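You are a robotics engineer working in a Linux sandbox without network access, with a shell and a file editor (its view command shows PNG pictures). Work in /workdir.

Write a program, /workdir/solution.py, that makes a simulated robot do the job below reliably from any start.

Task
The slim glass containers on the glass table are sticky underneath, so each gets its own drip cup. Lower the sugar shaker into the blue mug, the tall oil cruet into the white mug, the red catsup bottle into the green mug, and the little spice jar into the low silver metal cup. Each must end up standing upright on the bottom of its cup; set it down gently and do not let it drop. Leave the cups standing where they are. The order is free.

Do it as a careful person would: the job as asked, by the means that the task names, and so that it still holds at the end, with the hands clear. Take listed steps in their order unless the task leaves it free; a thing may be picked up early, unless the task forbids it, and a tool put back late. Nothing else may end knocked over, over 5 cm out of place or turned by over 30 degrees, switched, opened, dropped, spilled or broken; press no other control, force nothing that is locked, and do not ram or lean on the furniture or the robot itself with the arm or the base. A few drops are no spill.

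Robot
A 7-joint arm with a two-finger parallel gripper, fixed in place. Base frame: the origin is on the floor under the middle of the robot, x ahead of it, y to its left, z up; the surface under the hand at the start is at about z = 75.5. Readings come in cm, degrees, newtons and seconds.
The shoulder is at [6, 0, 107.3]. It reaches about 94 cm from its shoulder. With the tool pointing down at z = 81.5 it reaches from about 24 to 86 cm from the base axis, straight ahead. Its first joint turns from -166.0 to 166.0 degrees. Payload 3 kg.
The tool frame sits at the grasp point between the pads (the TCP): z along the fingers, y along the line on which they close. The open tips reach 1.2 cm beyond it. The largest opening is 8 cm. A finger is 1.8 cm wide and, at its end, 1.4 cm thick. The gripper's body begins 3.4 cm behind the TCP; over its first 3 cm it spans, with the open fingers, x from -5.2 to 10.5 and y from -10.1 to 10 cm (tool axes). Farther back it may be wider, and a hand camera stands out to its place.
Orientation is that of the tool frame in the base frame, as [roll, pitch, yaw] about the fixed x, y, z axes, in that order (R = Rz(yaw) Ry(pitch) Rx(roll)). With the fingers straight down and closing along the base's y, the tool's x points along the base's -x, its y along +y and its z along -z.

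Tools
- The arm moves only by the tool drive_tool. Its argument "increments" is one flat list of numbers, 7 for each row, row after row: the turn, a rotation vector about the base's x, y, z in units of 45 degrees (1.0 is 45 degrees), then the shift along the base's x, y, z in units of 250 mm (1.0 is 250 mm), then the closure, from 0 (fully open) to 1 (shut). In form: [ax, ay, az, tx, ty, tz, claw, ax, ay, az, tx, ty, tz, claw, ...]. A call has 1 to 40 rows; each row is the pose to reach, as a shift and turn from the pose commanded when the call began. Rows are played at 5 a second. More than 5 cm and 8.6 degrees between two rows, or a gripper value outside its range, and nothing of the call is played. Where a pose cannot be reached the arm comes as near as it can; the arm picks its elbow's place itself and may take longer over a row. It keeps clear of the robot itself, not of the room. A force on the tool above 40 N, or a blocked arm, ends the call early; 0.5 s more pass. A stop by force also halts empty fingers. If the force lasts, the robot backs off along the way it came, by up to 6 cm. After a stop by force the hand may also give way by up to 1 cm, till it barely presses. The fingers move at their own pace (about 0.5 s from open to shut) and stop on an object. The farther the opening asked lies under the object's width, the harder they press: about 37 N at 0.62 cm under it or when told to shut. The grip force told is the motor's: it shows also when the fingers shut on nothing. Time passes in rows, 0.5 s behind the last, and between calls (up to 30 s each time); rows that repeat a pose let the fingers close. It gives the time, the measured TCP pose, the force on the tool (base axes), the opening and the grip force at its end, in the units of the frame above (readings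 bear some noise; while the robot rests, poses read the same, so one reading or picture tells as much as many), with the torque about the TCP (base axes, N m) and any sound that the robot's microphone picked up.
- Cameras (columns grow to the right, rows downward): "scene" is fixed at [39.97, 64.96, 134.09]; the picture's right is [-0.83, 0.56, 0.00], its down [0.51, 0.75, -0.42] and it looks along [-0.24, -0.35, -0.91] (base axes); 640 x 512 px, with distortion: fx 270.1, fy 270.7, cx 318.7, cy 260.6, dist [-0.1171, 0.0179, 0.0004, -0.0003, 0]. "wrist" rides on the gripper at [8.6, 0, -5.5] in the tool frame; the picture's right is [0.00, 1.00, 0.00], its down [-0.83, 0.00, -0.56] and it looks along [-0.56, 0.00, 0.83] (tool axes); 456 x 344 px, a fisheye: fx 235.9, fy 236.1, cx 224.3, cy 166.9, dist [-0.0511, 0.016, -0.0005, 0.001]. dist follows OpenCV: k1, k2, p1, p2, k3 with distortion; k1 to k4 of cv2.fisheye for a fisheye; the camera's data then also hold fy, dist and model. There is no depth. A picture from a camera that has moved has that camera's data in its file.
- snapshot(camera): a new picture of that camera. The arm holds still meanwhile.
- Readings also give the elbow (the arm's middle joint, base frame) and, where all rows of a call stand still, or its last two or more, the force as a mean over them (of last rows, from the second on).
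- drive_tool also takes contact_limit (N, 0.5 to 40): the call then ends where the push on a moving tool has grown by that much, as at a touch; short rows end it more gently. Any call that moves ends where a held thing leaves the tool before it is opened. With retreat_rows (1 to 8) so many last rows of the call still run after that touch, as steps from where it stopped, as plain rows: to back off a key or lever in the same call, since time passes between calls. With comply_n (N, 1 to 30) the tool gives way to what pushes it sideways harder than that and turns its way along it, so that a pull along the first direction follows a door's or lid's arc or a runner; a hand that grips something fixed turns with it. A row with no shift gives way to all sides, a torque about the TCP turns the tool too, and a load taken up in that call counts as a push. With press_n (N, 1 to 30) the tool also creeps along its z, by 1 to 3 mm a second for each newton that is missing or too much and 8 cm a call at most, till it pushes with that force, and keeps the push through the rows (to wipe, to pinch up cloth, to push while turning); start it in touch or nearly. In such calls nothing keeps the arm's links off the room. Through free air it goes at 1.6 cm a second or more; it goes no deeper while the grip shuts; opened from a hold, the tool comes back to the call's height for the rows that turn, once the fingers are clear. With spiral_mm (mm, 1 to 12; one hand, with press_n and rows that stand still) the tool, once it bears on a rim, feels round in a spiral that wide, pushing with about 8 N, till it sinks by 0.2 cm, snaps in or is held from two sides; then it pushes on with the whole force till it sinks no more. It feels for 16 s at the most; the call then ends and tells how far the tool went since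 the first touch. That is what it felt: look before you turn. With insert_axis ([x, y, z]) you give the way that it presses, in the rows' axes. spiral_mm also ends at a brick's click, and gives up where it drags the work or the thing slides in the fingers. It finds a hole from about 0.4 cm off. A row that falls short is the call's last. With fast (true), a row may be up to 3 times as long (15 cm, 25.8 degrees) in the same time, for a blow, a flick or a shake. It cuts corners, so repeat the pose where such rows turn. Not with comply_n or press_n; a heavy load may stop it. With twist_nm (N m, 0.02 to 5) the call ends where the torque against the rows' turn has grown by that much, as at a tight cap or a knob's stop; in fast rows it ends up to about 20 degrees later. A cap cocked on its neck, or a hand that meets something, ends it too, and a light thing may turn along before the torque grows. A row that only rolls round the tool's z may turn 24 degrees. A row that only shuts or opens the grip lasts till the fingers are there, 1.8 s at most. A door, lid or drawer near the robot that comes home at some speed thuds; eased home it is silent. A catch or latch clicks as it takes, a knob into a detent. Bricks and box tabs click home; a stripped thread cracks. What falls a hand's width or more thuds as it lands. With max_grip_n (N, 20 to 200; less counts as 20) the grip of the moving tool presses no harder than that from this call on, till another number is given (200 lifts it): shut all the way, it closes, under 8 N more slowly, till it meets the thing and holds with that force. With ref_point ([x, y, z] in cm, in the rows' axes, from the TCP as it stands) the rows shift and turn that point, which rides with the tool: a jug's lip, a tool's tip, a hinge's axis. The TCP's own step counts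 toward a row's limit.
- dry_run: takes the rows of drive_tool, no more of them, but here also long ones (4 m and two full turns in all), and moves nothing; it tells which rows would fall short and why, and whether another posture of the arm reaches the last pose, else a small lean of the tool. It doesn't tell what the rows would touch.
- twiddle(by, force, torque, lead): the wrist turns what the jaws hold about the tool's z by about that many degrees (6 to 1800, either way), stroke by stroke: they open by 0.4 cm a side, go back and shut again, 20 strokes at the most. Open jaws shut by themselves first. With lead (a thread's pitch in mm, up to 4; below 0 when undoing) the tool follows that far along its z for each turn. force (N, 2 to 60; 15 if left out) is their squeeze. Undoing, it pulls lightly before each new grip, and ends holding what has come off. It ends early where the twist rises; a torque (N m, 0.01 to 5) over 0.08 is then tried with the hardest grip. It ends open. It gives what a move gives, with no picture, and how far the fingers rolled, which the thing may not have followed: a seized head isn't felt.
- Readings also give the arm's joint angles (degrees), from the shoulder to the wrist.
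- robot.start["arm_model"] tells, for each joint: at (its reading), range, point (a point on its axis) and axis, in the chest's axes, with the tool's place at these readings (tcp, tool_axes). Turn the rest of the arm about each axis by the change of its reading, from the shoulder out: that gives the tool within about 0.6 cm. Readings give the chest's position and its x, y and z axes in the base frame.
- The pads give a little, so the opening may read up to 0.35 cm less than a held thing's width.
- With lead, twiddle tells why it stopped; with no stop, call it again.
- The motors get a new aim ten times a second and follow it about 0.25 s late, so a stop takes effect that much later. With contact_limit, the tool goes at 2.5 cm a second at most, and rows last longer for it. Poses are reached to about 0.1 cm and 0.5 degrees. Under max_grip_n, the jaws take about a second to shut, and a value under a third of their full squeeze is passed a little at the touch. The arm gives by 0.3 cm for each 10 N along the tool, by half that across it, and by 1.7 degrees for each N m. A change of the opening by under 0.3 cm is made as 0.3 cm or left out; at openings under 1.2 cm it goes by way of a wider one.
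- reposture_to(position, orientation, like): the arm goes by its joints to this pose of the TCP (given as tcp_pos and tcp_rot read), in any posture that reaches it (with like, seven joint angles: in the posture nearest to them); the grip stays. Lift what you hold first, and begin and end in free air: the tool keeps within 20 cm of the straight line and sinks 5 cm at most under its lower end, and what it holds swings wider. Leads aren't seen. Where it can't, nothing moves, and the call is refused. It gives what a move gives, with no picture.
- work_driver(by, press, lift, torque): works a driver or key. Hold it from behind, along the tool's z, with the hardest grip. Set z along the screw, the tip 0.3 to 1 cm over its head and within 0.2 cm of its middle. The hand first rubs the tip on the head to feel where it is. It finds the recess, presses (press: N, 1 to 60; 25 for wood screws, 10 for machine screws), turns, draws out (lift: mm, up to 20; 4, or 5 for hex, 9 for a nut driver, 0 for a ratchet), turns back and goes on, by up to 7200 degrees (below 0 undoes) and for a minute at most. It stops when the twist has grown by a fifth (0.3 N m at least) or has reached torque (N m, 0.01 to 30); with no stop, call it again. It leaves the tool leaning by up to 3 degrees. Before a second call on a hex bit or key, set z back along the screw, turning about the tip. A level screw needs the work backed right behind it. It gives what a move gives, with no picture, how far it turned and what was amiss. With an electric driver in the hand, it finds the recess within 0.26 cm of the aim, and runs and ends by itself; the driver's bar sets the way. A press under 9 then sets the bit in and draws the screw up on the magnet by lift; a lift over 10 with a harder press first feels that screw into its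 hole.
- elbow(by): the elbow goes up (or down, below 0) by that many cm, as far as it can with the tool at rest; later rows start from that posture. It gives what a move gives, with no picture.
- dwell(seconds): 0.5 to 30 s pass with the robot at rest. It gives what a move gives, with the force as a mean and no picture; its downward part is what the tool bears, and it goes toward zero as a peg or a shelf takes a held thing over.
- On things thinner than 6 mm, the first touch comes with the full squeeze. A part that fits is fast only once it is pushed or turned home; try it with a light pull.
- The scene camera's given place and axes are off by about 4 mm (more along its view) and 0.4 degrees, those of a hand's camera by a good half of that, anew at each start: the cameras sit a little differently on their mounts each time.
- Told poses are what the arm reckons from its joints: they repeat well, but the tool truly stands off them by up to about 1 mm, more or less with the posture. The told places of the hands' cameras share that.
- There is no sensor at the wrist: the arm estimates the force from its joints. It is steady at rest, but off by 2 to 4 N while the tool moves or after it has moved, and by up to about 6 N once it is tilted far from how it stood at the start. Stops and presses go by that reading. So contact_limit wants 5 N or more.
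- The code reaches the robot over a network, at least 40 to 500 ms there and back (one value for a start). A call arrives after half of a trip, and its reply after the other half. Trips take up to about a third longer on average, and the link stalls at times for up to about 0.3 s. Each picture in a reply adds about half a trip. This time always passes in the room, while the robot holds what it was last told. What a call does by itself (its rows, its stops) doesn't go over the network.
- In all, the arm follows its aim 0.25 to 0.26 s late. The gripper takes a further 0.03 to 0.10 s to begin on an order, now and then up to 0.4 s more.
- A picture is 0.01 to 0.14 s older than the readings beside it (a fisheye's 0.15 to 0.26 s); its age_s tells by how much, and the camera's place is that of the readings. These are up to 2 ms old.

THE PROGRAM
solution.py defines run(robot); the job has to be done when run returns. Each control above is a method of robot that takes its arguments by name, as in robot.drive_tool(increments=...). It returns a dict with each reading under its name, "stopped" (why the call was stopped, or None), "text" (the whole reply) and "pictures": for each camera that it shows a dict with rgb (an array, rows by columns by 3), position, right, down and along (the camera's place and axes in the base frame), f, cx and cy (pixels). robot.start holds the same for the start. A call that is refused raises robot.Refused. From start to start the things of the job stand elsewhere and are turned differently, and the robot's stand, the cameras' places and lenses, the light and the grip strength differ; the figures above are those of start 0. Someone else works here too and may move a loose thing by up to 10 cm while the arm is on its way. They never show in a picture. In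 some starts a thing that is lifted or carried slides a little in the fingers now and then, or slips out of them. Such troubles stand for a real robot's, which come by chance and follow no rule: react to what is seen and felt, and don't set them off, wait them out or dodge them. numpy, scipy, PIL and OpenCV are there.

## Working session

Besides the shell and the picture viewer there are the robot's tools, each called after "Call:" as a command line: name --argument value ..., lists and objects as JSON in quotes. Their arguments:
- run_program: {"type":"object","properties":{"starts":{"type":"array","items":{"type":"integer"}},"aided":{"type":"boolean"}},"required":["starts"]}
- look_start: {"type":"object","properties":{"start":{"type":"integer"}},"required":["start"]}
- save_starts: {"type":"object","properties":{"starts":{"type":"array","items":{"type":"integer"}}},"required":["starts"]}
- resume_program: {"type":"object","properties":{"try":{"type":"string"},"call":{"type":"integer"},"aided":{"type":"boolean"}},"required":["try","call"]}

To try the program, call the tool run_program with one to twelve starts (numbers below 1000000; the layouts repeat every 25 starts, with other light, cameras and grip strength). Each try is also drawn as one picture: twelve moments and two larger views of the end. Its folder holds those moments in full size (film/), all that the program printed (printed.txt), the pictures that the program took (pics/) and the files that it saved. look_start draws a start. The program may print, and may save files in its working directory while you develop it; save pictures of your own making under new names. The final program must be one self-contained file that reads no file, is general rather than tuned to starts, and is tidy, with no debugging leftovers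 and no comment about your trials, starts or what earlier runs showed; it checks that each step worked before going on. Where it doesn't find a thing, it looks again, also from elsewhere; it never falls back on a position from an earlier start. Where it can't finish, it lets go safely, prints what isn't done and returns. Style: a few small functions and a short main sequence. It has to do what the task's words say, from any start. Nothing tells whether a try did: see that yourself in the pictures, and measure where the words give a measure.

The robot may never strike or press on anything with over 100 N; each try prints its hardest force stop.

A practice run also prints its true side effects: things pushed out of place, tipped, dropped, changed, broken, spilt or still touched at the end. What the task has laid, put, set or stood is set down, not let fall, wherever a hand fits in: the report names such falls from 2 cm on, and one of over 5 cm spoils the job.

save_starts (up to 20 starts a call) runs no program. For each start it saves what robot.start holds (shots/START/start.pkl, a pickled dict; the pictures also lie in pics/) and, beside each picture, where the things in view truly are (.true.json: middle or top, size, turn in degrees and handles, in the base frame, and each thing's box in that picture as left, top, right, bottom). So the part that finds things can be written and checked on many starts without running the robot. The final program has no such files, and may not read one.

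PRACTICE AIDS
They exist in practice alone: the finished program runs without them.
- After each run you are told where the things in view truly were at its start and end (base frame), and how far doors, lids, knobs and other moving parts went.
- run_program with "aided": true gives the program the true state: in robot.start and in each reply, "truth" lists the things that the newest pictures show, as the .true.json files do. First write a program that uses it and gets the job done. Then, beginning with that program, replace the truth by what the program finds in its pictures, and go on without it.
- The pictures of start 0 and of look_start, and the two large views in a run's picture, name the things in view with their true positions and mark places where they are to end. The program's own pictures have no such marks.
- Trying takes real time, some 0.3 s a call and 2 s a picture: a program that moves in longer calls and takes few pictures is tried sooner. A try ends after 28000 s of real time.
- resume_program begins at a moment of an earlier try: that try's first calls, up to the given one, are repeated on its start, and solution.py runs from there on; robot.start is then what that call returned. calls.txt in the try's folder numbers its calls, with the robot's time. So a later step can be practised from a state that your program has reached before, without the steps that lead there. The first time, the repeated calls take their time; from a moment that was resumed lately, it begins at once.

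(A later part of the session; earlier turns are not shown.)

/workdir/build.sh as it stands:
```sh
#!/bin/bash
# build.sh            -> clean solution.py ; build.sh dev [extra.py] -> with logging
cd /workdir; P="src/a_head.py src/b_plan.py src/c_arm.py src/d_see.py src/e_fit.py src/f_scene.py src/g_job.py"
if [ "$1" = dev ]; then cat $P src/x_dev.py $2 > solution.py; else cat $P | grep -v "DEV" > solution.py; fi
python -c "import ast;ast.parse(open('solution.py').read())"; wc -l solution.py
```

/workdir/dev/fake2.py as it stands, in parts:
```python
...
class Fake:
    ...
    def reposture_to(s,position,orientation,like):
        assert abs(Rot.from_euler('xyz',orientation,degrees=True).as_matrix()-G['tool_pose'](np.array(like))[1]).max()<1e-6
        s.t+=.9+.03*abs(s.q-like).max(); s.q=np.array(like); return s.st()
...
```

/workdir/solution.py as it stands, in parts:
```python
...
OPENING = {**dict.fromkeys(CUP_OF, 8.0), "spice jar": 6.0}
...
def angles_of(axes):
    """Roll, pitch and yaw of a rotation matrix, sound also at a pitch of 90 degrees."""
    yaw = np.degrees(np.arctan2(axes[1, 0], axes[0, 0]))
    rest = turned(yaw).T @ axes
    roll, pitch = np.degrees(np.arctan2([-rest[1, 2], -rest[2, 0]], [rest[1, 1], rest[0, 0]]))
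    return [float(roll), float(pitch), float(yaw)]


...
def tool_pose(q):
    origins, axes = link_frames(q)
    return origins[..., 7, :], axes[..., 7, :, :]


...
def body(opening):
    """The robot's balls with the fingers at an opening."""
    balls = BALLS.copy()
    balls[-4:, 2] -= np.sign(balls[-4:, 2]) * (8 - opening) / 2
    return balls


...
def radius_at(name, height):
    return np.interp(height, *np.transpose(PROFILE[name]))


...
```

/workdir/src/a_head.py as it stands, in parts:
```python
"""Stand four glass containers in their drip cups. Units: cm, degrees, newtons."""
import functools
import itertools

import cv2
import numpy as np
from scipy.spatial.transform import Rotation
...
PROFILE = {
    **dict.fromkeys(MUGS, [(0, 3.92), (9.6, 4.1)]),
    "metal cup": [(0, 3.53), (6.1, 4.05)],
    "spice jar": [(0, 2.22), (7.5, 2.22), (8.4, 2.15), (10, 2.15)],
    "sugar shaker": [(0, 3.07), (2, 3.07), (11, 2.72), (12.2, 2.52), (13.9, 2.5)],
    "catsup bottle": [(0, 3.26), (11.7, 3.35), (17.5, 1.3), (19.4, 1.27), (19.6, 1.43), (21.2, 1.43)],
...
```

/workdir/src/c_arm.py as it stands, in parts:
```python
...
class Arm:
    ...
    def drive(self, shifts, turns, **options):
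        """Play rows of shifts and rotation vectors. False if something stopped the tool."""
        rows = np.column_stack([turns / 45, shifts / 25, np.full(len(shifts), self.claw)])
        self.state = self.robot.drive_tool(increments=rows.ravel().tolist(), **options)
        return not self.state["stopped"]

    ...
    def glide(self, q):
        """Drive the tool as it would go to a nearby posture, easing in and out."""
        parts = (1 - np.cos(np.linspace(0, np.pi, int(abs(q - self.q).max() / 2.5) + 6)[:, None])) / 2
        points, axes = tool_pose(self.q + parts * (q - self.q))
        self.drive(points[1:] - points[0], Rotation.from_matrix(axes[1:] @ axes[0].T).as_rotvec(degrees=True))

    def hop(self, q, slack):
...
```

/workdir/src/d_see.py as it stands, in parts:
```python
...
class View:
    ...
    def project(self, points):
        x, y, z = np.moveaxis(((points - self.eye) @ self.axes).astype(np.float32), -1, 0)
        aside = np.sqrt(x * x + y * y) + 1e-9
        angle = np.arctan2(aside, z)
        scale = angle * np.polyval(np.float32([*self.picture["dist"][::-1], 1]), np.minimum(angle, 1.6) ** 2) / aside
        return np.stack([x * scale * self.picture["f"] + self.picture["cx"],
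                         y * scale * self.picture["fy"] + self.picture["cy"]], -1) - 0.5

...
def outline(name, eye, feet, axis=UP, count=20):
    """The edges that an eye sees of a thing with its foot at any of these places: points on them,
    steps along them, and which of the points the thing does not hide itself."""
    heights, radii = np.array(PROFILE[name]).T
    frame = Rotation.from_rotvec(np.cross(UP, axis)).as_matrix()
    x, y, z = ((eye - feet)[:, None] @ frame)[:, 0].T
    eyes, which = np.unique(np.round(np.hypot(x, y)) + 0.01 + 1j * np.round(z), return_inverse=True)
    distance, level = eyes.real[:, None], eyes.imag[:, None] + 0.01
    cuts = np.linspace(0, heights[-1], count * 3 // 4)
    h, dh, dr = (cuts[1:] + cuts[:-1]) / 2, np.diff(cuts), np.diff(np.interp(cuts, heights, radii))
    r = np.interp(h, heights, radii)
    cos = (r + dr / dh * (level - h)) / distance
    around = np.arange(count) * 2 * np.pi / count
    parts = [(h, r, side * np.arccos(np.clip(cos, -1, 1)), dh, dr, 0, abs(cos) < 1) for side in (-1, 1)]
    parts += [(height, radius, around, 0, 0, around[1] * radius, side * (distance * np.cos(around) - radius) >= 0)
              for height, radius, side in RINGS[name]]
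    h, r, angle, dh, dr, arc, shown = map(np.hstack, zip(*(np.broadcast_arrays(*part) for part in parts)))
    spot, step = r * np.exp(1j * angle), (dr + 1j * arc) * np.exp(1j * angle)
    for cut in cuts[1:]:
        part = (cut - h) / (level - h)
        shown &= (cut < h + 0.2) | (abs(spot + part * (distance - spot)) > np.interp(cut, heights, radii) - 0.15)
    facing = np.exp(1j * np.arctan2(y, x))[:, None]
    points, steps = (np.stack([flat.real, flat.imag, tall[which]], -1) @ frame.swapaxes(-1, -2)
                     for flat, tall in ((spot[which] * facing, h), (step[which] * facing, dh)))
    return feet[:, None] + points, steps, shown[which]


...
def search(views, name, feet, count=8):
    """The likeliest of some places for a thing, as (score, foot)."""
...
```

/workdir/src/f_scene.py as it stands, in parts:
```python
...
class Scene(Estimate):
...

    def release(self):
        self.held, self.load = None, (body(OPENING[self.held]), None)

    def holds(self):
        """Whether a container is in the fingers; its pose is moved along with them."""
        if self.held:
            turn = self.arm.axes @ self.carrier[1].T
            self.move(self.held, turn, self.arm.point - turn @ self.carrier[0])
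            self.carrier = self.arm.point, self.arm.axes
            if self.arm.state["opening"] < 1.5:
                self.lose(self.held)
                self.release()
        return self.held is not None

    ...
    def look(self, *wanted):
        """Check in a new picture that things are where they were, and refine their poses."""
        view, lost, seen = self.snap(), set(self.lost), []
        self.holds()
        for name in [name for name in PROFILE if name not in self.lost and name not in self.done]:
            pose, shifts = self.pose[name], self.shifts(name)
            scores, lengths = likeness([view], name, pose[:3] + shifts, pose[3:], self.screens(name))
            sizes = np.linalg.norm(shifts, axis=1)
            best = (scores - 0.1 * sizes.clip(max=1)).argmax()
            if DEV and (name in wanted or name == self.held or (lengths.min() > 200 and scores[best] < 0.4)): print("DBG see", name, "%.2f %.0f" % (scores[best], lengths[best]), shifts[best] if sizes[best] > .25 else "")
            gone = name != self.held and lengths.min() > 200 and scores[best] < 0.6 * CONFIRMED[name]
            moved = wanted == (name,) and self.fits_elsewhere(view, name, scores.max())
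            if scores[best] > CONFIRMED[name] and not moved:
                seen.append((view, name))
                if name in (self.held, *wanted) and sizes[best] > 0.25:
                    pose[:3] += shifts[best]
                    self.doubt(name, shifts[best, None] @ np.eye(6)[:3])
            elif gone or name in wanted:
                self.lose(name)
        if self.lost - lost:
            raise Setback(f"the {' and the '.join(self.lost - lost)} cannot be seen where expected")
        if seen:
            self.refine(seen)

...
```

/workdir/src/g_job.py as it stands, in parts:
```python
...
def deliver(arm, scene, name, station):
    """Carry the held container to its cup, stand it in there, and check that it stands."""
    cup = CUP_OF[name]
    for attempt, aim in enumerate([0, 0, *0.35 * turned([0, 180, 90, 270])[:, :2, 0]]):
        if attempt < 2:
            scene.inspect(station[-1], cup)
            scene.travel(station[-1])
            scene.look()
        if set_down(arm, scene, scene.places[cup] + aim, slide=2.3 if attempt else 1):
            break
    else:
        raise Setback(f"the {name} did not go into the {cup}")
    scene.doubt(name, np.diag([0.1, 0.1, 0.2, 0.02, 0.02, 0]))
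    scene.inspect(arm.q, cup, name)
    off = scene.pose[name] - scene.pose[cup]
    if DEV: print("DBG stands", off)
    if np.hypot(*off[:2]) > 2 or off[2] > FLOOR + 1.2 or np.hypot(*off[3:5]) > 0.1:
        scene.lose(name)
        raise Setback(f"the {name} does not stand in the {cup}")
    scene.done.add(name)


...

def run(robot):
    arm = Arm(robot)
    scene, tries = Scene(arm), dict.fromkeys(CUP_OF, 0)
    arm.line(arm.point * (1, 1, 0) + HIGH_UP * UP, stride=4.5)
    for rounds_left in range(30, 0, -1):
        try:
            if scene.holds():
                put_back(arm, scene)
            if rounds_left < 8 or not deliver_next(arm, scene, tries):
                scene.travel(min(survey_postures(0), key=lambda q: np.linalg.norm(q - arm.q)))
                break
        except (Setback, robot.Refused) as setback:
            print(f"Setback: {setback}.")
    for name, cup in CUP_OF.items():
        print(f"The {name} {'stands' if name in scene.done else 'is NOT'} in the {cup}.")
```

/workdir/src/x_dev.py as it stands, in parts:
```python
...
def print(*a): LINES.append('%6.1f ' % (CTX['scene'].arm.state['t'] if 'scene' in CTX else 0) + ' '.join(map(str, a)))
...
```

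Call:
run_program --starts '[203,200,216,207,208,209,210,211]' --aided false

```text
start 203: the program ran to its end; ended at 604 s after 344 calls; force stops 0; side effects: none; picture: runs/023_start203/film.png
truly, at the start (base frame, cm): sugar shaker middle [45.8, 40.5, 82.2], turned 31.0 degrees; mug top [57.3, 44.0, 76.1], turned 5.0 degrees; spice jar middle [14.4, 61.8, 80.5], turned 87.0 degrees; grounds cup top [56.9, 60.8, 75.9], turned -2.0 degrees; oil cruet middle [37.0, 46.0, 86.5], turned -163.0 degrees; mug top [35.6, 57.4, 76.1], turned 87.0 degrees; catsup bottle middle [20.0, 48.0, 86.1], turned 180.0 degrees; mug top [26.0, 65.0, 76.1], turned 180.0 degrees; shaker cap middle [45.8, 40.5, 88.5], turned 31.0 degrees; cruet stopper middle [37.0, 46.0, 100.8], turned -163.0 degrees; mug middle [58.9, 44.1, 80.3], turned 5.0 degrees; shopping list middle [71.0, 34.0, 75.6], its own corners [[76.2, 39.3, 75.5], [63.9, 36.0, 75.5], [65.9, 28.7, 75.5], [78.1, 31.9, 75.5]], 100% lying open
truly, at the end (base frame, cm): sugar shaker middle [57.3, 43.9, 82.8], turned 30.0 degrees; spice jar middle [56.9, 60.7, 80.9], turned 84.0 degrees; grounds cup top [56.9, 60.8, 75.9], turned -2.0 degrees; oil cruet middle [35.5, 57.4, 87.1], turned -152.0 degrees; catsup bottle middle [26.0, 65.0, 86.7], turned -178.0 degrees; cruet stopper middle [35.5, 57.4, 101.4], turned -152.0 degrees; shaker cap middle [57.3, 43.9, 89.1], turned 30.0 degrees
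  74.7 EVENT swing catsup bottle -4.255161423447612
 144.4 Setback: the catsup bottle did not go into the green mug.
 300.7 EVENT slip oil cruet
 306.7 Setback: the oil cruet did not come up.
 421.6 EVENT believe sugar shaker off [-1.58  0.69]
 443.3 Setback: the sugar shaker cannot be seen where expected.
 515.3 EVENT slide spice jar 0.9676616603431044 touches 11 wall 1593

start 200: the program ran to its end; ended at 635 s after 355 calls; force stops 0; side effects: none; picture: runs/023_start200/film.png
truly, at the start (base frame, cm): sugar shaker middle [56.0, 30.2, 82.2], turned 116.0 degrees; spice jar middle [14.3, 49.7, 80.5], turned 22.0 degrees; grounds cup top [46.5, 73.9, 75.9], turned 71.0 degrees; oil cruet middle [38.3, 45.3, 86.5], turned -105.0 degrees; catsup bottle middle [25.0, 48.0, 86.1], turned 180.0 degrees; mug top [45.1, 61.8, 76.1], turned -91.0 degrees; cruet stopper middle [38.3, 45.3, 100.8], turned -105.0 degrees; shaker cap middle [56.0, 30.2, 88.5], turned 116.0 degrees; mug middle [56.0, 44.0, 80.3], turned -175.0 degrees; mug middle [45.1, 60.2, 80.3], turned -91.0 degrees
truly, at the end (base frame, cm): sugar shaker middle [57.5, 44.0, 82.8], turned 127.0 degrees; spice jar middle [46.4, 74.1, 80.9], turned 90.0 degrees; grounds cup top [46.5, 73.9, 75.9], turned 71.0 degrees; oil cruet middle [59.8, 70.4, 87.1], turned -151.0 degrees; catsup bottle middle [45.1, 61.8, 86.7], turned 161.0 degrees; cruet stopper middle [59.8, 70.4, 101.4], turned -151.0 degrees; shaker cap middle [57.5, 44.0, 89.1], turned 127.0 degrees
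  75.9 EVENT slide spice jar 0.8715054087664499
 152.7 EVENT swing oil cruet -4.894391037208921
 230.5 Setback: the oil cruet did not go into the white mug.
 298.6 EVENT believe sugar shaker off [-2.74 -0.18]
 339.3 Setback: the sugar shaker cannot be seen where expected.
 514.6 EVENT slip catsup bottle
 520.9 Setback: the catsup bottle did not come up. touches 11 wall 1648

start 216: the program ran to its end; ended at 610 s after 356 calls; force stops 0; side effects: none; picture: runs/023_start216/film.png
truly, at the start (base frame, cm): sugar shaker middle [43.2, 27.6, 82.2], turned 149.0 degrees; mug top [53.6, 51.1, 76.1], turned 133.0 degrees; spice jar middle [11.9, 39.6, 80.5], turned -173.0 degrees; grounds cup top [48.1, 71.2, 75.9], turned -49.0 degrees; oil cruet middle [39.6, 36.5, 86.5], turned -66.0 degrees; mug top [34.4, 54.9, 76.1], turned 9.0 degrees; catsup bottle middle [20.0, 43.0, 86.1], turned -180.0 degrees; mug top [23.0, 54.7, 76.1], turned -153.0 degrees; shaker cap middle [43.2, 27.6, 88.5], turned 149.0 degrees; cruet stopper middle [39.6, 36.5, 100.8], turned -66.0 degrees; shopping list middle [71.0, 29.0, 75.6], its own corners [[76.2, 34.3, 75.5], [63.9, 31.0, 75.5], [65.8, 23.7, 75.5], [78.1, 27.0, 75.5]], 100% lying open; mug middle [52.5, 52.2, 80.3], turned 133.0 degrees
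truly, at the end (base frame, cm): sugar shaker middle [53.5, 51.1, 82.8], turned 152.0 degrees; spice jar middle [48.1, 71.3, 80.9], turned -20.0 degrees; grounds cup top [48.1, 71.2, 75.9], turned -49.0 degrees; oil cruet middle [34.4, 54.9, 87.1], turned -101.0 degrees; catsup bottle middle [23.0, 54.7, 86.7], turned 172.0 degrees
  68.2 EVENT swing catsup bottle -4.352471257935726
 134.9 Setback: the catsup bottle did not go into the green mug.
 287.4 EVENT slip spice jar
 292.5 Setback: the spice jar did not come up.
 362.9 EVENT slide oil cruet 1.183321576739527
 410.4 EVENT believe spice jar off [ 2.15 -0.49]
 483.2 Setback: the spice jar cannot be seen where expected. touches 11 wall 1505

start 207: the program ran to its end; ended at 466 s after 248 calls; force stops 0; side effects: none; picture: runs/023_start207/film.png
truly, at the start (base frame, cm): sugar shaker middle [39.4, 18.2, 82.2], turned -31.0 degrees; mug top [64.9, 16.8, 76.1], turned 156.0 degrees; spice jar middle [54.3, 64.9, 80.5], turned 112.0 degrees; grounds cup top [89.9, 18.9, 75.9], turned 15.0 degrees; oil cruet middle [67.4, 34.3, 86.5], turned -171.0 degrees; mug top [57.2, 40.3, 76.1], turned -155.0 degrees; catsup bottle middle [53.0, 55.0, 86.1], turned 90.0 degrees; mug top [70.0, 49.0, 76.1], turned 90.0 degrees; shaker cap middle [39.4, 18.2, 88.5], turned -31.0 degrees; cruet stopper middle [67.4, 34.3, 100.8], turned -171.0 degrees; mug middle [55.8, 39.6, 80.3], turned -155.0 degrees; shopping list middle [39.0, 4.0, 75.6], its own corners [[44.3, -1.2, 75.5], [41.0, 11.1, 75.5], [33.7, 9.2, 75.5], [37.0, -3.1, 75.5]], 100% lying open; mug middle [63.5, 17.4, 80.3], turned 156.0 degrees; mug middle [70.0, 50.6, 80.3], turned 90.0 degrees
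truly, at the end (base frame, cm): sugar shaker middle [64.8, 16.7, 82.8], turned -47.0 degrees; mug top [64.9, 16.8, 76.1], turned 156.0 degrees; spice jar middle [89.6, 18.6, 80.9], turned 78.0 degrees; grounds cup top [89.9, 18.9, 75.9], turned 15.0 degrees; oil cruet middle [57.2, 40.3, 87.1], turned -168.0 degrees; mug top [57.2, 40.3, 76.1], turned -155.0 degrees; catsup bottle middle [70.1, 49.1, 86.7], turned 91.0 degrees; mug top [70.1, 49.1, 76.1], turned 89.0 degrees
  36.2 EVENT believe white mug off [-0.4 -2. ]
 108.3 EVENT believe green mug off [1.81 1.29]
 127.7 Setback: the white mug and the green mug cannot be seen where expected.
 273.9 EVENT swing spice jar 4.199079434395072
 325.6 EVENT believe oil cruet off [ 1.29 -2.64]
 348.3 Setback: the oil cruet cannot be seen where expected. touches 4 wall 1209

start 208: the program ran to its end; ended at 698 s after 365 calls; force stops 0; side effects: none; picture: runs/023_start208/film.png
truly, at the start (base frame, cm): sugar shaker middle [47.6, 15.2, 82.2], turned -15.0 degrees; spice jar middle [23.3, 55.4, 80.5], turned 92.0 degrees; grounds cup top [74.6, 50.4, 75.9], turned 22.0 degrees; oil cruet middle [35.6, 21.4, 86.5], turned 178.0 degrees; mug top [39.9, 35.9, 76.1], turned -58.0 degrees; catsup bottle middle [26.9, 41.0, 86.1], turned 135.0 degrees; cruet stopper middle [35.6, 21.4, 100.8], turned 178.0 degrees; mug middle [40.7, 34.6, 80.3], turned -58.0 degrees; mug middle [42.0, 49.9, 80.3], turned 135.0 degrees; mug middle [56.5, 29.2, 80.3], turned -21.0 degrees; shaker cap middle [47.6, 15.2, 88.5], turned -15.0 degrees; tin cup middle [74.6, 50.4, 78.5], turned 22.0 degrees
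truly, at the end (base frame, cm): sugar shaker middle [55.1, 29.8, 82.8], turned 7.0 degrees; spice jar middle [74.6, 50.5, 80.9], turned 89.0 degrees; grounds cup top [74.6, 50.4, 75.9], turned 22.0 degrees; oil cruet middle [39.9, 36.1, 87.1], turned -150.0 degrees; catsup bottle middle [43.1, 48.8, 86.7], turned 134.0 degrees
truly, parts that move: glass cleaner bottle trigger turns from 0 (shut) to 20 (open) degrees: -0 at the start, -0 to -0 on the way, -0 at the end
  37.2 EVENT believe green mug off [-0.6   1.32]
  90.2 Setback: the green mug cannot be seen where expected.
 281.3 EVENT slip oil cruet
 287.9 Setback: the oil cruet did not come up.
 401.2 EVENT believe sugar shaker off [ 1.91 -0.88]
 421.7 Setback: the sugar shaker cannot be seen where expected.
 534.2 EVENT believe spice jar off [-1.74  1.71]
 551.5 Setback: the spice jar cannot be seen where expected. touches 5 wall 1579

start 209: the program ran to its end; ended at 552 s after 302 calls; force stops 0; side effects: none; picture: runs/023_start209/film.png
truly, at the start (base frame, cm): sugar shaker middle [41.1, 39.2, 82.2], turned 120.0 degrees; mug top [57.6, 60.9, 76.1], turned -127.0 degrees; spice jar middle [13.8, 60.1, 80.5], turned 143.0 degrees; grounds cup top [46.3, 81.0, 75.9], turned -63.0 degrees; oil cruet middle [51.8, 38.7, 86.5], turned 20.0 degrees; mug top [38.4, 50.6, 76.1], turned 142.0 degrees; catsup bottle middle [20.0, 48.0, 86.1], turned -180.0 degrees; mug top [26.0, 65.0, 76.1], turned 180.0 degrees; mug middle [24.4, 65.0, 80.3], turned 180.0 degrees; shaker cap middle [41.1, 39.2, 88.5], turned 120.0 degrees; mug middle [37.2, 51.6, 80.3], turned 142.0 degrees; cruet stopper middle [51.8, 38.7, 100.8], turned 20.0 degrees
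truly, at the end (base frame, cm): sugar shaker middle [57.4, 61.1, 82.8], turned -167.0 degrees; spice jar middle [46.4, 81.0, 80.9], turned -153.0 degrees; oil cruet middle [38.4, 50.7, 87.1], turned 40.0 degrees; catsup bottle middle [26.1, 65.0, 86.7], turned 180.0 degrees; mug top [26.0, 65.0, 76.1], turned 180.0 degrees; cruet stopper middle [38.4, 50.7, 101.4], turned 40.0 degrees
  33.9 EVENT believe green mug off [ 2.93 -2.95]
  74.3 Setback: the green mug cannot be seen where expected.
 201.2 EVENT believe oil cruet off [-2.07  2.29]
 215.2 Setback: the oil cruet cannot be seen where expected.
 279.0 EVENT slide spice jar 0.8556853631316581
 440.3 EVENT slip oil cruet
 445.8 Setback: the oil cruet did not come up. touches 4 wall 1341

start 210: the program ran to its end; ended at 665 s after 367 calls; force stops 0; side effects: none; picture: runs/023_start210/film.png
truly, at the start (base frame, cm): sugar shaker middle [27.4, 33.5, 82.2], turned 147.0 degrees; spice jar middle [3.6, 46.7, 80.5], turned 40.0 degrees; grounds cup top [40.5, 71.3, 75.9], turned 22.0 degrees; oil cruet middle [16.5, 34.0, 86.5], turned -3.0 degrees; catsup bottle middle [15.0, 43.0, 86.1], turned 180.0 degrees; mug top [19.4, 54.7, 76.1], turned 151.0 degrees; shaker cap middle [27.4, 33.5, 88.5], turned 147.0 degrees; cruet stopper middle [16.5, 34.0, 100.8], turned -3.0 degrees; mug middle [32.9, 47.0, 80.3], turned -130.0 degrees; mug middle [18.1, 55.5, 80.3], turned 151.0 degrees; mug middle [48.4, 49.7, 80.3], turned 84.0 degrees; tin cup middle [40.5, 71.3, 78.5], turned 22.0 degrees
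truly, at the end (base frame, cm): sugar shaker middle [48.0, 48.1, 82.8], turned 144.0 degrees; spice jar middle [40.5, 71.3, 80.9], turned -147.0 degrees; oil cruet middle [33.9, 48.3, 87.1], turned -31.0 degrees; catsup bottle middle [19.4, 54.7, 86.7], turned -174.0 degrees; cruet stopper middle [33.9, 48.3, 101.4], turned -31.0 degrees
  76.8 EVENT slip sugar shaker
  82.5 Setback: the sugar shaker did not come up.
 191.0 EVENT believe catsup bottle off [-2.85  1.76]
 205.2 Setback: the catsup bottle cannot be seen where expected.
 241.8 EVENT believe metal cup off [ 2.88 -1.81]
 303.5 Setback: the metal cup cannot be seen where expected.
 523.2 EVENT believe catsup bottle off [-1.88 -3.39]
 537.8 Setback: the catsup bottle cannot be seen where expected. touches 5 wall 1566

start 211: the program ran to its end; ended at 643 s after 381 calls; force stops 0; side effects: none; picture: runs/023_start211/film.png
truly, at the start (base frame, cm): sugar shaker middle [31.7, 40.2, 82.2], turned 2.0 degrees; spice jar middle [45.1, 68.9, 80.5], turned 4.0 degrees; grounds cup top [87.6, 20.8, 75.9], turned -168.0 degrees; oil cruet middle [39.9, 22.7, 86.5], turned -57.0 degrees; mug top [52.6, 40.2, 76.1], turned 71.0 degrees; catsup bottle middle [48.0, 60.0, 86.1], turned 90.0 degrees; mug top [65.0, 54.0, 76.1], turned 90.0 degrees; cruet stopper middle [39.9, 22.7, 100.8], turned -57.0 degrees; shopping list middle [34.0, 9.0, 75.6], its own corners [[39.3, 3.8, 75.5], [36.0, 16.1, 75.5], [28.7, 14.2, 75.5], [32.0, 1.9, 75.5]], 100% lying open; shaker cap middle [31.7, 40.2, 88.5], turned 2.0 degrees; mug middle [68.6, 22.5, 80.3], turned 43.0 degrees; mug middle [53.1, 41.7, 80.3], turned 71.0 degrees; quilted mat middle [61.9, -0.9, 75.7], its own corners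 [[83.3, 14.6, 75.8], [41.1, 12.9, 75.7], [41.2, -15.7, 75.0], [83.3, -14.1, 75.7]], 100% lying open
truly, at the end (base frame, cm): sugar shaker middle [67.5, 21.5, 82.8], turned -33.0 degrees; spice jar middle [87.6, 20.9, 80.9], turned -59.0 degrees; oil cruet middle [52.6, 40.2, 87.1], turned -34.0 degrees; catsup bottle middle [64.9, 54.0, 86.7], turned 88.0 degrees; shaker cap middle [67.5, 21.5, 89.1], turned -33.0 degrees; cruet stopper middle [52.6, 40.2, 101.4], turned -34.0 degrees
truly, parts that move: glass cleaner bottle trigger turns from 0 (shut) to 20 (open) degrees: -0 at the start, -0 to -0 on the way, -0 at the end
  70.1 EVENT slide sugar shaker 0.7143320797504589
  98.2 EVENT believe spice jar off [ 2.85 -0.74]
 111.0 Setback: the spice jar cannot be seen where expected.
 225.3 EVENT believe oil cruet off [3.54 0.33]
 240.1 Setback: the oil cruet cannot be seen where expected.
 327.0 EVENT believe metal cup off [0.68 2.25]
 369.4 Setback: the metal cup cannot be seen where expected.
 486.3 Setback: row 6 steps farther than a row can; nothing moved. touches 6 wall 1635
```

```bash
cd /workdir; grep -v "DBG found" runs/023_start211/log.txt | awk '$1>440 && $1<530' | cut -c1-160; python - <<'EOF'
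def sub(f,a,b):
    s=open(f).read(); assert s.count(a)==1,(f,a,s.count(a)); open(f,'w').write(s.replace(a,b))
sub('src/c_arm.py','''        parts = (1 - np.cos(np.linspace(0, np.pi, int(abs(q - self.q).max() / 2.5) + 6)[:, None])) / 2
        points, axes = tool_pose(self.q + parts * (q - self.q))
        self.drive(points[1:] - points[0], Rotation.from_matrix(axes[1:] @ axes[0].T).as_rotvec(degrees=True))
''','''        for count in range(min(int(abs(q - self.q).max() / 2.5) + 6, 41), 42):
            parts = (1 - np.cos(np.linspace(0, np.pi, count)[:, None])) / 2
            points, axes = tool_pose(self.q + parts * (q - self.q))
            shifts, turns = points - points[0], Rotation.from_matrix(axes @ axes[0].T).as_rotvec(degrees=True)
            if np.linalg.norm(np.diff([shifts / 4, turns / 7], axis=1), axis=-1).max() < 1:
                break
        self.drive(shifts[1:], turns[1:])
''')
EOF
./build.sh; cat solution.py | awk 'length>120' | cut -c1-140; python -m pyflakes solution.py 2>&1 | head
```

```text
 468.7 DBG see spice jar 0.47 377 
 471.4 DBG see spice jar 0.56 517 
 475.9 DBG grip spice jar 4.37 40.8
 477.5 DBG view seen 1.00 room 2.7 far 6 dist 22
 477.5 DBG route short 1.2 len 149
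 486.3 Setback: row 6 steps farther than a row can; nothing moved.
 487.5 DBG see spice jar 0.62 532 
 487.5 DBG route short 1.3 len 119
 502.0 DBG see spice jar 0.65 518 
 513.6 DBG touch True [ 0.04  0.   -0.03  0.01  0.   -0.  ] [1.3, 0.0, 2.4] [0.07, 0.32, -0.04]
 514.7 DBG see spice jar 0.59 536 
 519.4 DBG route short 1.2 len 222
970 solution.py
                self.state = self.robot.reposture_to(position=point.tolist(), orientation=angles_of(axes), like=q.tolist())
        pixels = view.project(feet[:, None, None] + np.stack(np.broadcast_arrays(r * np.cos(angle), r * np.sin(angle), h), -1))
    return by_error, by_pose, np.minimum(length, 4) * shown, offsets, peak * at ** 2 / (at ** 2 + 0.5 * tones[:, 2:-2].mean(-1) + 5)
python3.13: No module named pyflakes
```

```bash
cd /workdir; echo chair; grep -h "DBG chair" runs/0{18,19,21,22,23}_*/log.txt | awk '{print $NF}' | sort -n | tr '\n' ' '; echo; python - <<'EOF'
import glob,re,collections
F=collections.defaultdict(list); S=collections.defaultdict(list); I=collections.defaultdict(list)
for f in sorted(glob.glob('runs/0[12][89123]_*/log.txt')):
    if not re.search(r'runs/0(18|19|21|22|23)',f): continue
    L=open(f).read().split('\n'); t0=next((l.split()[0] for l in L if 'DBG found' in l),None)
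    for l in L:
        m=re.search(r'DBG found (\w+ \w+) .* ([\d.]+)$',l)
        if m and l.split()[0]==t0: F[m[1]].append(float(m[2]))
        m=re.search(r'DBG in cup (\w+ \w+) ([-\d.]+)$',l)
        if m: I[m[1]].append(float(m[2]))
for k in F: print(k,len(F[k]),sorted(F[k])[:6])
for k in I: print('in cup',k,sorted(I[k]))
EOF
```

```text
chair
0.68 0.69 0.69 0.69 0.69 0.69 0.70 0.70 0.70 0.70 0.71 0.71 0.71 0.71 0.71 0.71 0.71 0.71 0.72 0.72 0.72 0.72 0.73 0.74 0.74 0.75 0.75 0.75 0.75 0.77 0.77 0.79 
sugar shaker 47 [0.37, 0.51, 0.52, 0.52, 0.53, 0.54]
white mug 47 [0.34, 0.49, 0.52, 0.52, 0.53, 0.54]
green mug 47 [0.2, 0.22, 0.24, 0.24, 0.26, 0.28]
oil cruet 47 [0.31, 0.31, 0.34, 0.35, 0.36, 0.36]
blue mug 47 [0.21, 0.22, 0.28, 0.29, 0.29, 0.3]
metal cup 47 [0.23, 0.25, 0.26, 0.27, 0.27, 0.3]
catsup bottle 47 [0.25, 0.25, 0.26, 0.26, 0.26, 0.28]
spice jar 47 [0.15, 0.17, 0.17, 0.18, 0.19, 0.19]
in cup spice jar [0.06, 0.06, 0.07, 0.07, 0.07, 0.08, 0.08, 0.09, 0.09, 0.09, 0.09, 0.09, 0.09, 0.1, 0.11, 0.11, 0.11, 0.11, 0.12, 0.12, 0.13, 0.13, 0.13, 0.15, 0.17, 0.17, 0.24, 0.24, 0.26, 0.27, 0.28, 0.28, 0.28, 0.29, 0.29, 0.29, 0.29, 0.29, 0.29, 0.29, 0.29, 0.31, 0.31, 0.32, 0.32, 0.32, 0.32, 0.33, 0.34, 0.34, 0.34, 0.34, 0.35, 0.35, 0.35, 0.35, 0.35, 0.36, 0.36, 0.36, 0.36, 0.38, 0.39, 0.39, 0.39, 0.4, 0.4, 0.42, 0.43]
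in cup sugar shaker [0.09, 0.1, 0.1, 0.11, 0.11, 0.11, 0.11, 0.11, 0.11, 0.11, 0.12, 0.12, 0.12, 0.13, 0.13, 0.14, 0.14, 0.14, 0.15, 0.16, 0.16, 0.16, 0.16, 0.16, 0.16, 0.16, 0.17, 0.17, 0.18, 0.2, 0.4, 0.4, 0.4, 0.4, 0.41, 0.41, 0.41, 0.41, 0.42, 0.42, 0.42, 0.43, 0.43, 0.43, 0.44, 0.44, 0.44, 0.44, 0.44, 0.44, 0.44, 0.44, 0.45, 0.45, 0.45, 0.45, 0.45, 0.45, 0.45, 0.45, 0.45, 0.46, 0.46, 0.46, 0.46, 0.46, 0.46, 0.46, 0.47, 0.47, 0.47, 0.47, 0.47, 0.47, 0.47, 0.48, 0.48, 0.48, 0.49, 0.49, 0.49, 0.5, 0.5, 0.5, 0.5, 0.51]
in cup catsup bottle [0.02, 0.03, 0.05, 0.07, 0.07, 0.08, 0.09, 0.09, 0.1, 0.1, 0.11, 0.13, 0.14, 0.15, 0.15, 0.15, 0.15, 0.15, 0.15, 0.16, 0.16, 0.16, 0.17, 0.19, 0.2, 0.2, 0.21, 0.23, 0.38, 0.39, 0.39, 0.39, 0.39, 0.39, 0.4, 0.4, 0.4, 0.4, 0.4, 0.4, 0.4, 0.41, 0.41, 0.41, 0.41, 0.41, 0.41, 0.41, 0.42, 0.42, 0.42, 0.42, 0.42, 0.42, 0.42, 0.42, 0.42, 0.42, 0.43, 0.43, 0.43, 0.43, 0.43, 0.43, 0.43, 0.43, 0.43, 0.43, 0.43, 0.44, 0.44, 0.44, 0.44, 0.44, 0.45, 0.45, 0.46, 0.46, 0.46, 0.46, 0.46, 0.46, 0.47, 0.47, 0.48, 0.48, 0.49, 0.5]
in cup oil cruet [0.08, 0.08, 0.09, 0.09, 0.1, 0.11, 0.12, 0.12, 0.15, 0.15, 0.15, 0.15, 0.15, 0.16, 0.16, 0.16, 0.17, 0.17, 0.17, 0.18, 0.18, 0.18, 0.19, 0.19, 0.19, 0.19, 0.2, 0.21, 0.21, 0.21, 0.21, 0.22, 0.23, 0.3, 0.31, 0.39, 0.4, 0.41, 0.42, 0.43, 0.43, 0.44, 0.44, 0.45, 0.46, 0.46, 0.46, 0.47, 0.48, 0.48, 0.48, 0.48, 0.49, 0.49, 0.49, 0.49, 0.49, 0.5, 0.51, 0.52, 0.52, 0.52, 0.52, 0.52, 0.53, 0.53, 0.54, 0.54, 0.54, 0.56]
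```

```bash
cd /workdir; cat > dev/unused.py <<'EOF'
import ast,collections,sys
src=open('/workdir/solution.py').read(); t=ast.parse(src)
names=collections.Counter(n.id for n in ast.walk(t) if isinstance(n,ast.Name) and isinstance(n.ctx,ast.Load))
names.update(n.attr for n in ast.walk(t) if isinstance(n,ast.Attribute) and isinstance(n.ctx,ast.Load))
for n in ast.walk(t):
    if isinstance(n,(ast.FunctionDef,ast.ClassDef)) and not names[n.name] and not n.name.startswith('__'): print('unused def',n.name)
    if isinstance(n,ast.Name) and isinstance(n.ctx,ast.Store) and not names[n.id] and n.id!='_': print('unused',n.id,n.lineno)
    if isinstance(n,ast.Attribute) and isinstance(n.ctx,ast.Store) and not names[n.attr]: print('unused attr',n.attr,n.lineno)
for f in ast.walk(t):
    if isinstance(f,ast.FunctionDef):
        loads={n.id for n in ast.walk(f) if isinstance(n,ast.Name) and isinstance(n.ctx,ast.Load)}
        for n in ast.walk(f):
            if isinstance(n,ast.Name) and isinstance(n.ctx,ast.Store) and n.id not in loads and n.id!='_': print('local unused',f.name,n.id)
            if isinstance(n,ast.arg) and n.arg not in loads: print('arg unused',f.name,n.arg)
print(sorted(((f.end_lineno-f.lineno+1,f.name) for f in ast.walk(t) if isinstance(f,ast.FunctionDef)),reverse=True)[:12])
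EOF
python dev/unused.py
```

```text
unused def run
[(28, 'plan_job'), (27, 'find_chair'), (25, 'plan_route'), (25, 'outline'), (24, 'seat'), (24, 'find_things'), (22, 'look'), (21, 'take'), (21, 'stations'), (21, 'set_down'), (20, 'refine'), (20, '__init__')]
```

```bash
cd /workdir; python - <<'EOF'
def sub(f,a,b):
    s=open(f).read(); assert s.count(a)==1,(f,a,s.count(a)); open(f,'w').write(s.replace(a,b))
sub('src/c_arm.py','''                self.state = self.robot.reposture_to(position=point.tolist(), orientation=angles_of(axes), like=q.tolist())
''','''                self.state = self.robot.reposture_to(position=point.tolist(), orientation=angles_of(axes),
                                                     like=q.tolist())
''')
sub('src/d_see.py','''        r = np.interp(h, heights, radii)
        pixels = view.project(feet[:, None, None] + np.stack(np.broadcast_arrays(r * np.cos(angle), r * np.sin(angle), h), -1))
''','''        side = np.stack(np.broadcast_arrays(r * np.cos(angle), r * np.sin(angle), h), -1)
        pixels = view.project(feet[:, None, None] + side)
''')
sub('src/d_see.py','''    heights, radii = np.array(PROFILE[name]).T
    h = heights[-1] * np.linspace(0.15, 0.7, 4)
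''','''    h = PROFILE[name][-1][0] * np.linspace(0.15, 0.7, 4)
    r = radius_at(name, h)
''')
sub('src/e_fit.py','''    return by_error, by_pose, np.minimum(length, 4) * shown, offsets, peak * at ** 2 / (at ** 2 + 0.5 * tones[:, 2:-2].mean(-1) + 5)
''','''    strengths = peak * at ** 2 / (at ** 2 + 0.5 * tones[:, 2:-2].mean(-1) + 5)
    return by_error, by_pose, np.minimum(length, 4) * shown, offsets, strengths
''')
sub('src/a_head.py','''"""Stand four glass containers in their drip cups. Units: cm, degrees, newtons."""''',
'''"""Stand four glass containers in their drip cups.

The wrist camera surveys the table, and outline models of the round things are fitted to its pictures.
Each container is gripped, carried upright by a free way, lowered till it touches, let go and looked at.
After a setback the container is put back and the table is surveyed anew. Units: cm, degrees, newtons.
"""''')
sub('src/g_job.py','''def run(robot):
''','''def run(robot):
    """Deliver the containers one by one and withdraw. The last rounds are kept for putting a load back."""
''')
sub('src/f_scene.py','''        """Check in a new picture that things are where they were, and refine their poses."""''',
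'''        """Check in a new picture that things are where they were, and refine their poses.
        The wanted things must show in it; the others need not."""''')
sub('src/g_job.py','''    """Carry the held container to its cup, stand it in there, and check that it stands."""''',
'''    """Carry the held container to its cup, stand it in there, and check that it stands.
    If it meets the rim, look at the cup again, and then try a little to each side."""''')
EOF
./build.sh; awk 'length>120' solution.py; python dev/unused.py; grep -n -i "dev\b\|DBG\|debug\|trial\|start [0-9]\|open(\|pickle" solution.py; sed -n '/^# -* the job/,$p' solution.py
```

```text
980 solution.py
unused def run
[(28, 'plan_job'), (27, 'find_chair'), (25, 'plan_route'), (25, 'outline'), (24, 'seat'), (24, 'find_things'), (23, 'look'), (21, 'take'), (21, 'stations'), (21, 'set_down'), (20, 'refine'), (20, 'edge_marks')]
# ---------------------------------------------------------------- the job

def back_off(arm, name, distance=STAND_OFF):
    """Open the fingers from a container and draw them back along themselves."""
    arm.grip(OPENING[name])
    arm.line(arm.point - distance * arm.axes[:, 2])


def take(arm, scene, name, grasp, station):
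    """Go to a container, looking at it on the way, grip it and lift it."""
    scene.travel(station[0])
    arm.grip(OPENING[name])
    start, axes, height = arm.point, tool_pose(station[0])[1], GRASPS[name][grasp][1]
    try:
        for short, options in ((5, {}), (0, {"stride": 0.5, "contact_limit": 8})):
            scene.look(name)
            goal = scene.pose[name][:3] + height * UP - (PAD + short) * axes[:, 2]
            if not arm.line(goal, axes, **options) or np.linalg.norm(arm.point - goal) > 0.5:
                raise Setback(f"the fingers did not get to the {name}")
        arm.grip(0)
        if abs(arm.state["opening"] - 2 * radius_at(name, height)) > 0.9:
            raise Setback(f"the fingers did not close on the {name}")
    except Setback:
        scene.lose(name)
        back_off(arm, name, np.linalg.norm(arm.point - start))
        raise
    scene.grasp(name, grasp, station)
    if not arm.line(arm.point + lift_of(name) * UP) or not scene.holds():
        raise Setback(f"the {name} did not come up")


def foot_to(arm, scene, place, height, stride, turn=np.eye(3)):
    """Bring the held container's foot to a height over a place. False if it touches something first."""
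    if not scene.holds():
        raise Setback("the container has slipped out")
    lever = arm.point - scene.pose[scene.held][:3]
    return arm.line((*place, TABLE + height) + turn @ lever, turn @ arm.axes, stride, contact_limit=6)


def seat(arm, scene):
    """The catsup bottle's facets can lodge on its mug's wall, just short of the floor. Try it at
    other turns, as far as the arm has room, and leave it at the one where it sinks deepest."""
    foot = scene.pose[scene.held][:3]
    place, lodged, axes = foot[:2].copy(), foot[2] - TABLE, arm.axes
    angles = np.array(sorted(range(-32, 33, 4), key=abs))
    turns = turned(angles)
    points = foot + turns @ (arm.point - foot) - np.linspace(0, STAND_OFF, 3)[:, None, None] * (turns @ axes[:, 2])
    q, miss = solve(np.tile(arm.q, (3, len(angles), 1)), points, turns @ axes, rounds=10)
    free = (miss.max(0) < 0.1) & (gaps(q, scene.obstacles(), BALLS).min((0, 2)) > 1)

    def tap(angle):
        arm.line(arm.point + 0.5 * UP)
        foot_to(arm, scene, place, lodged + 0.6, 0.5, turned(angle) @ axes @ arm.axes.T)
        foot_to(arm, scene, place, lodged - 1.7, 0.15)
        scene.holds()
        return foot[2]

    depths = {0: foot[2]}
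    for angle in sorted(angles[free][1:9]):
        if foot[2] > TABLE + SEATED:
            depths[angle] = tap(angle)
    if foot[2] > min(depths.values()) + 0.04:
        tap(min(depths, key=depths.get))


def set_down(arm, scene, place, slide):
    """Lower the held container till it touches. Let go if it then stands, allowing that it may have
    slid this far in the fingers unseen; if not, raise it again."""
    name, axes, stands = scene.held, arm.axes, False
    rim, pose = PROFILE[CUP_OF[name]][-1][0], scene.pose[name]
    level = Rotation.from_rotvec(np.cross(pose[3:], UP) * (np.hypot(*pose[3:5]) > 0.015)).as_matrix()
    steps = [(rim + 0.9, 0.5, level), (rim + 0.4, 0.5), (rim - 1.2, 0.25), (FLOOR + slide + 0.2, 0.5), (-3, 0.15)]
    touched = not all(foot_to(arm, scene, place, *step) for step in steps)
    try:
        scene.look()
        stands = touched and pose[2] < TABLE + FLOOR + slide
        if stands and name == "catsup bottle":
            seat(arm, scene)
    finally:
        if stands:
            scene.release()
            back_off(arm, name)
        else:
            arm.line(arm.point + (TABLE + rim + 1.5 - pose[2]) * UP, stride=1)
            arm.line(arm.point, axes)
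    return stands


def deliver(arm, scene, name, station):
    """Carry the held container to its cup, stand it in there, and check that it stands.
    If it meets the rim, look at the cup again, and then try a little to each side."""
    cup = CUP_OF[name]
    for attempt, aim in enumerate([0, 0, *0.35 * turned([0, 180, 90, 270])[:, :2, 0]]):
        if attempt < 2:
            scene.inspect(station[-1], cup)
            scene.travel(station[-1])
            scene.look()
        if set_down(arm, scene, scene.places[cup] + aim, slide=2.3 if attempt else 1):
            break
    else:
        raise Setback(f"the {name} did not go into the {cup}")
    scene.doubt(name, np.diag([0.1, 0.1, 0.2, 0.02, 0.02, 0]))
    scene.inspect(arm.q, cup, name)
    off = scene.pose[name] - scene.pose[cup]
    if np.hypot(*off[:2]) > 2 or off[2] > FLOOR + 1.2 or np.hypot(*off[3:5]) > 0.1:
        scene.lose(name)
        raise Setback(f"the {name} does not stand in the {cup}")
    scene.done.add(name)


def free_spot(scene, name, grasp):
    """A place among the things where a container can be set down, and a station for it; or None."""
    obstacles, places = scene.obstacles(), list(scene.places.values())
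    for place in rng.dirichlet(np.full(len(places), 0.3), 200) @ places:
        if (np.hypot(*(obstacles[1:, :2] - place).T) - obstacles[1:, 2]).min() > 5:
            _, ways, room = stations(name, place, [grasp], obstacles)
            if room.max(initial=0) > 1.5:
                return place, ways[room.argmax()]
    return None


def put_back(arm, scene):
    """Stand the held container on the table again: where it stood or, failing that, on a free spot."""
    scene.look()
    name, (place, station) = scene.held, scene.origin
    if name:
        scene.origin = free_spot(scene, name, scene.grip) or scene.origin
        scene.travel(station[-1])
        scene.look()
        if not set_down(arm, scene, place, slide=2):
            raise Setback(f"the {name} could not be put back there")
        scene.lose(name)


def deliver_next(arm, scene, tries):
    """Take one more container to its cup. False if none is left to try."""
    if scene.stale:
        scene.survey()
    known = {name: place for name, place in scene.places.items() if name not in scene.lost}
    todo = [name for name, cup in CUP_OF.items()
            if name in known and cup in known and name not in scene.done and tries[name] < 4]
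    if not todo:
        return False
    name, grasp, pick, put = plan_job(known, scene.obstacles(*known), todo)
    tries[name] += 1
    if grasp is None:
        scene.lose(name)
        raise Setback(f"there is no room to take the {name} to its cup")
    take(arm, scene, name, grasp, pick)
    deliver(arm, scene, name, put)
    scene.stale = bool(scene.lost)
    return True


def run(robot):
    """Deliver the containers one by one and withdraw. The last rounds are kept for putting a load back."""
    arm = Arm(robot)
    scene, tries = Scene(arm), dict.fromkeys(CUP_OF, 0)
    arm.line(arm.point * (1, 1, 0) + HIGH_UP * UP, stride=4.5)
    for rounds_left in range(30, 0, -1):
        try:
            if scene.holds():
                put_back(arm, scene)
            if rounds_left < 8 or not deliver_next(arm, scene, tries):
                scene.travel(min(survey_postures(0), key=lambda q: np.linalg.norm(q - arm.q)))
                break
        except (Setback, robot.Refused) as setback:
            print(f"Setback: {setback}.")
    for name, cup in CUP_OF.items():
        print(f"The {name} {'stands' if name in scene.done else 'is NOT'} in the {cup}.")
```

```bash
cd /workdir; python - <<'EOF'
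def sub(f,a,b):
    s=open(f).read(); assert s.count(a)==1,(f,a,s.count(a)); open(f,'w').write(s.replace(a,b))
sub('src/f_scene.py','''    def release(self):
        self.held, self.load = None, (body(OPENING[self.held]), None)
''','''    def release(self, name):
        self.held, self.load = None, (body(OPENING[name]), None)
''')
sub('src/f_scene.py','self.release()','self.release(self.held)')
sub('src/g_job.py','scene.release()','scene.release(name)')
EOF
./build.sh dev; python dev/fake2.py 39 2>&1 | cut -c1-300; ./build.sh; md5sum solution.py; cp solution.py dev/final_a.py; python -c "print([310000+1001*k for k in range(25)])"
```

```text
1034 solution.py
 touches 4 wall 25
39 t 233 [('spi', 30, 1.0), ('cat', 45, 3.3), ('oil', 80, 3.9), ('sug', 15, 2.6)]  incup []
980 solution.py
6432df8c00035bf058ce6c33fe0def0a  solution.py
[310000, 311001, 312002, 313003, 314004, 315005, 316006, 317007, 318008, 319009, 320010, 321011, 322012, 323013, 324014, 325015, 326016, 327017, 328018, 329019, 330020, 331021, 332022, 333023, 334024]
```

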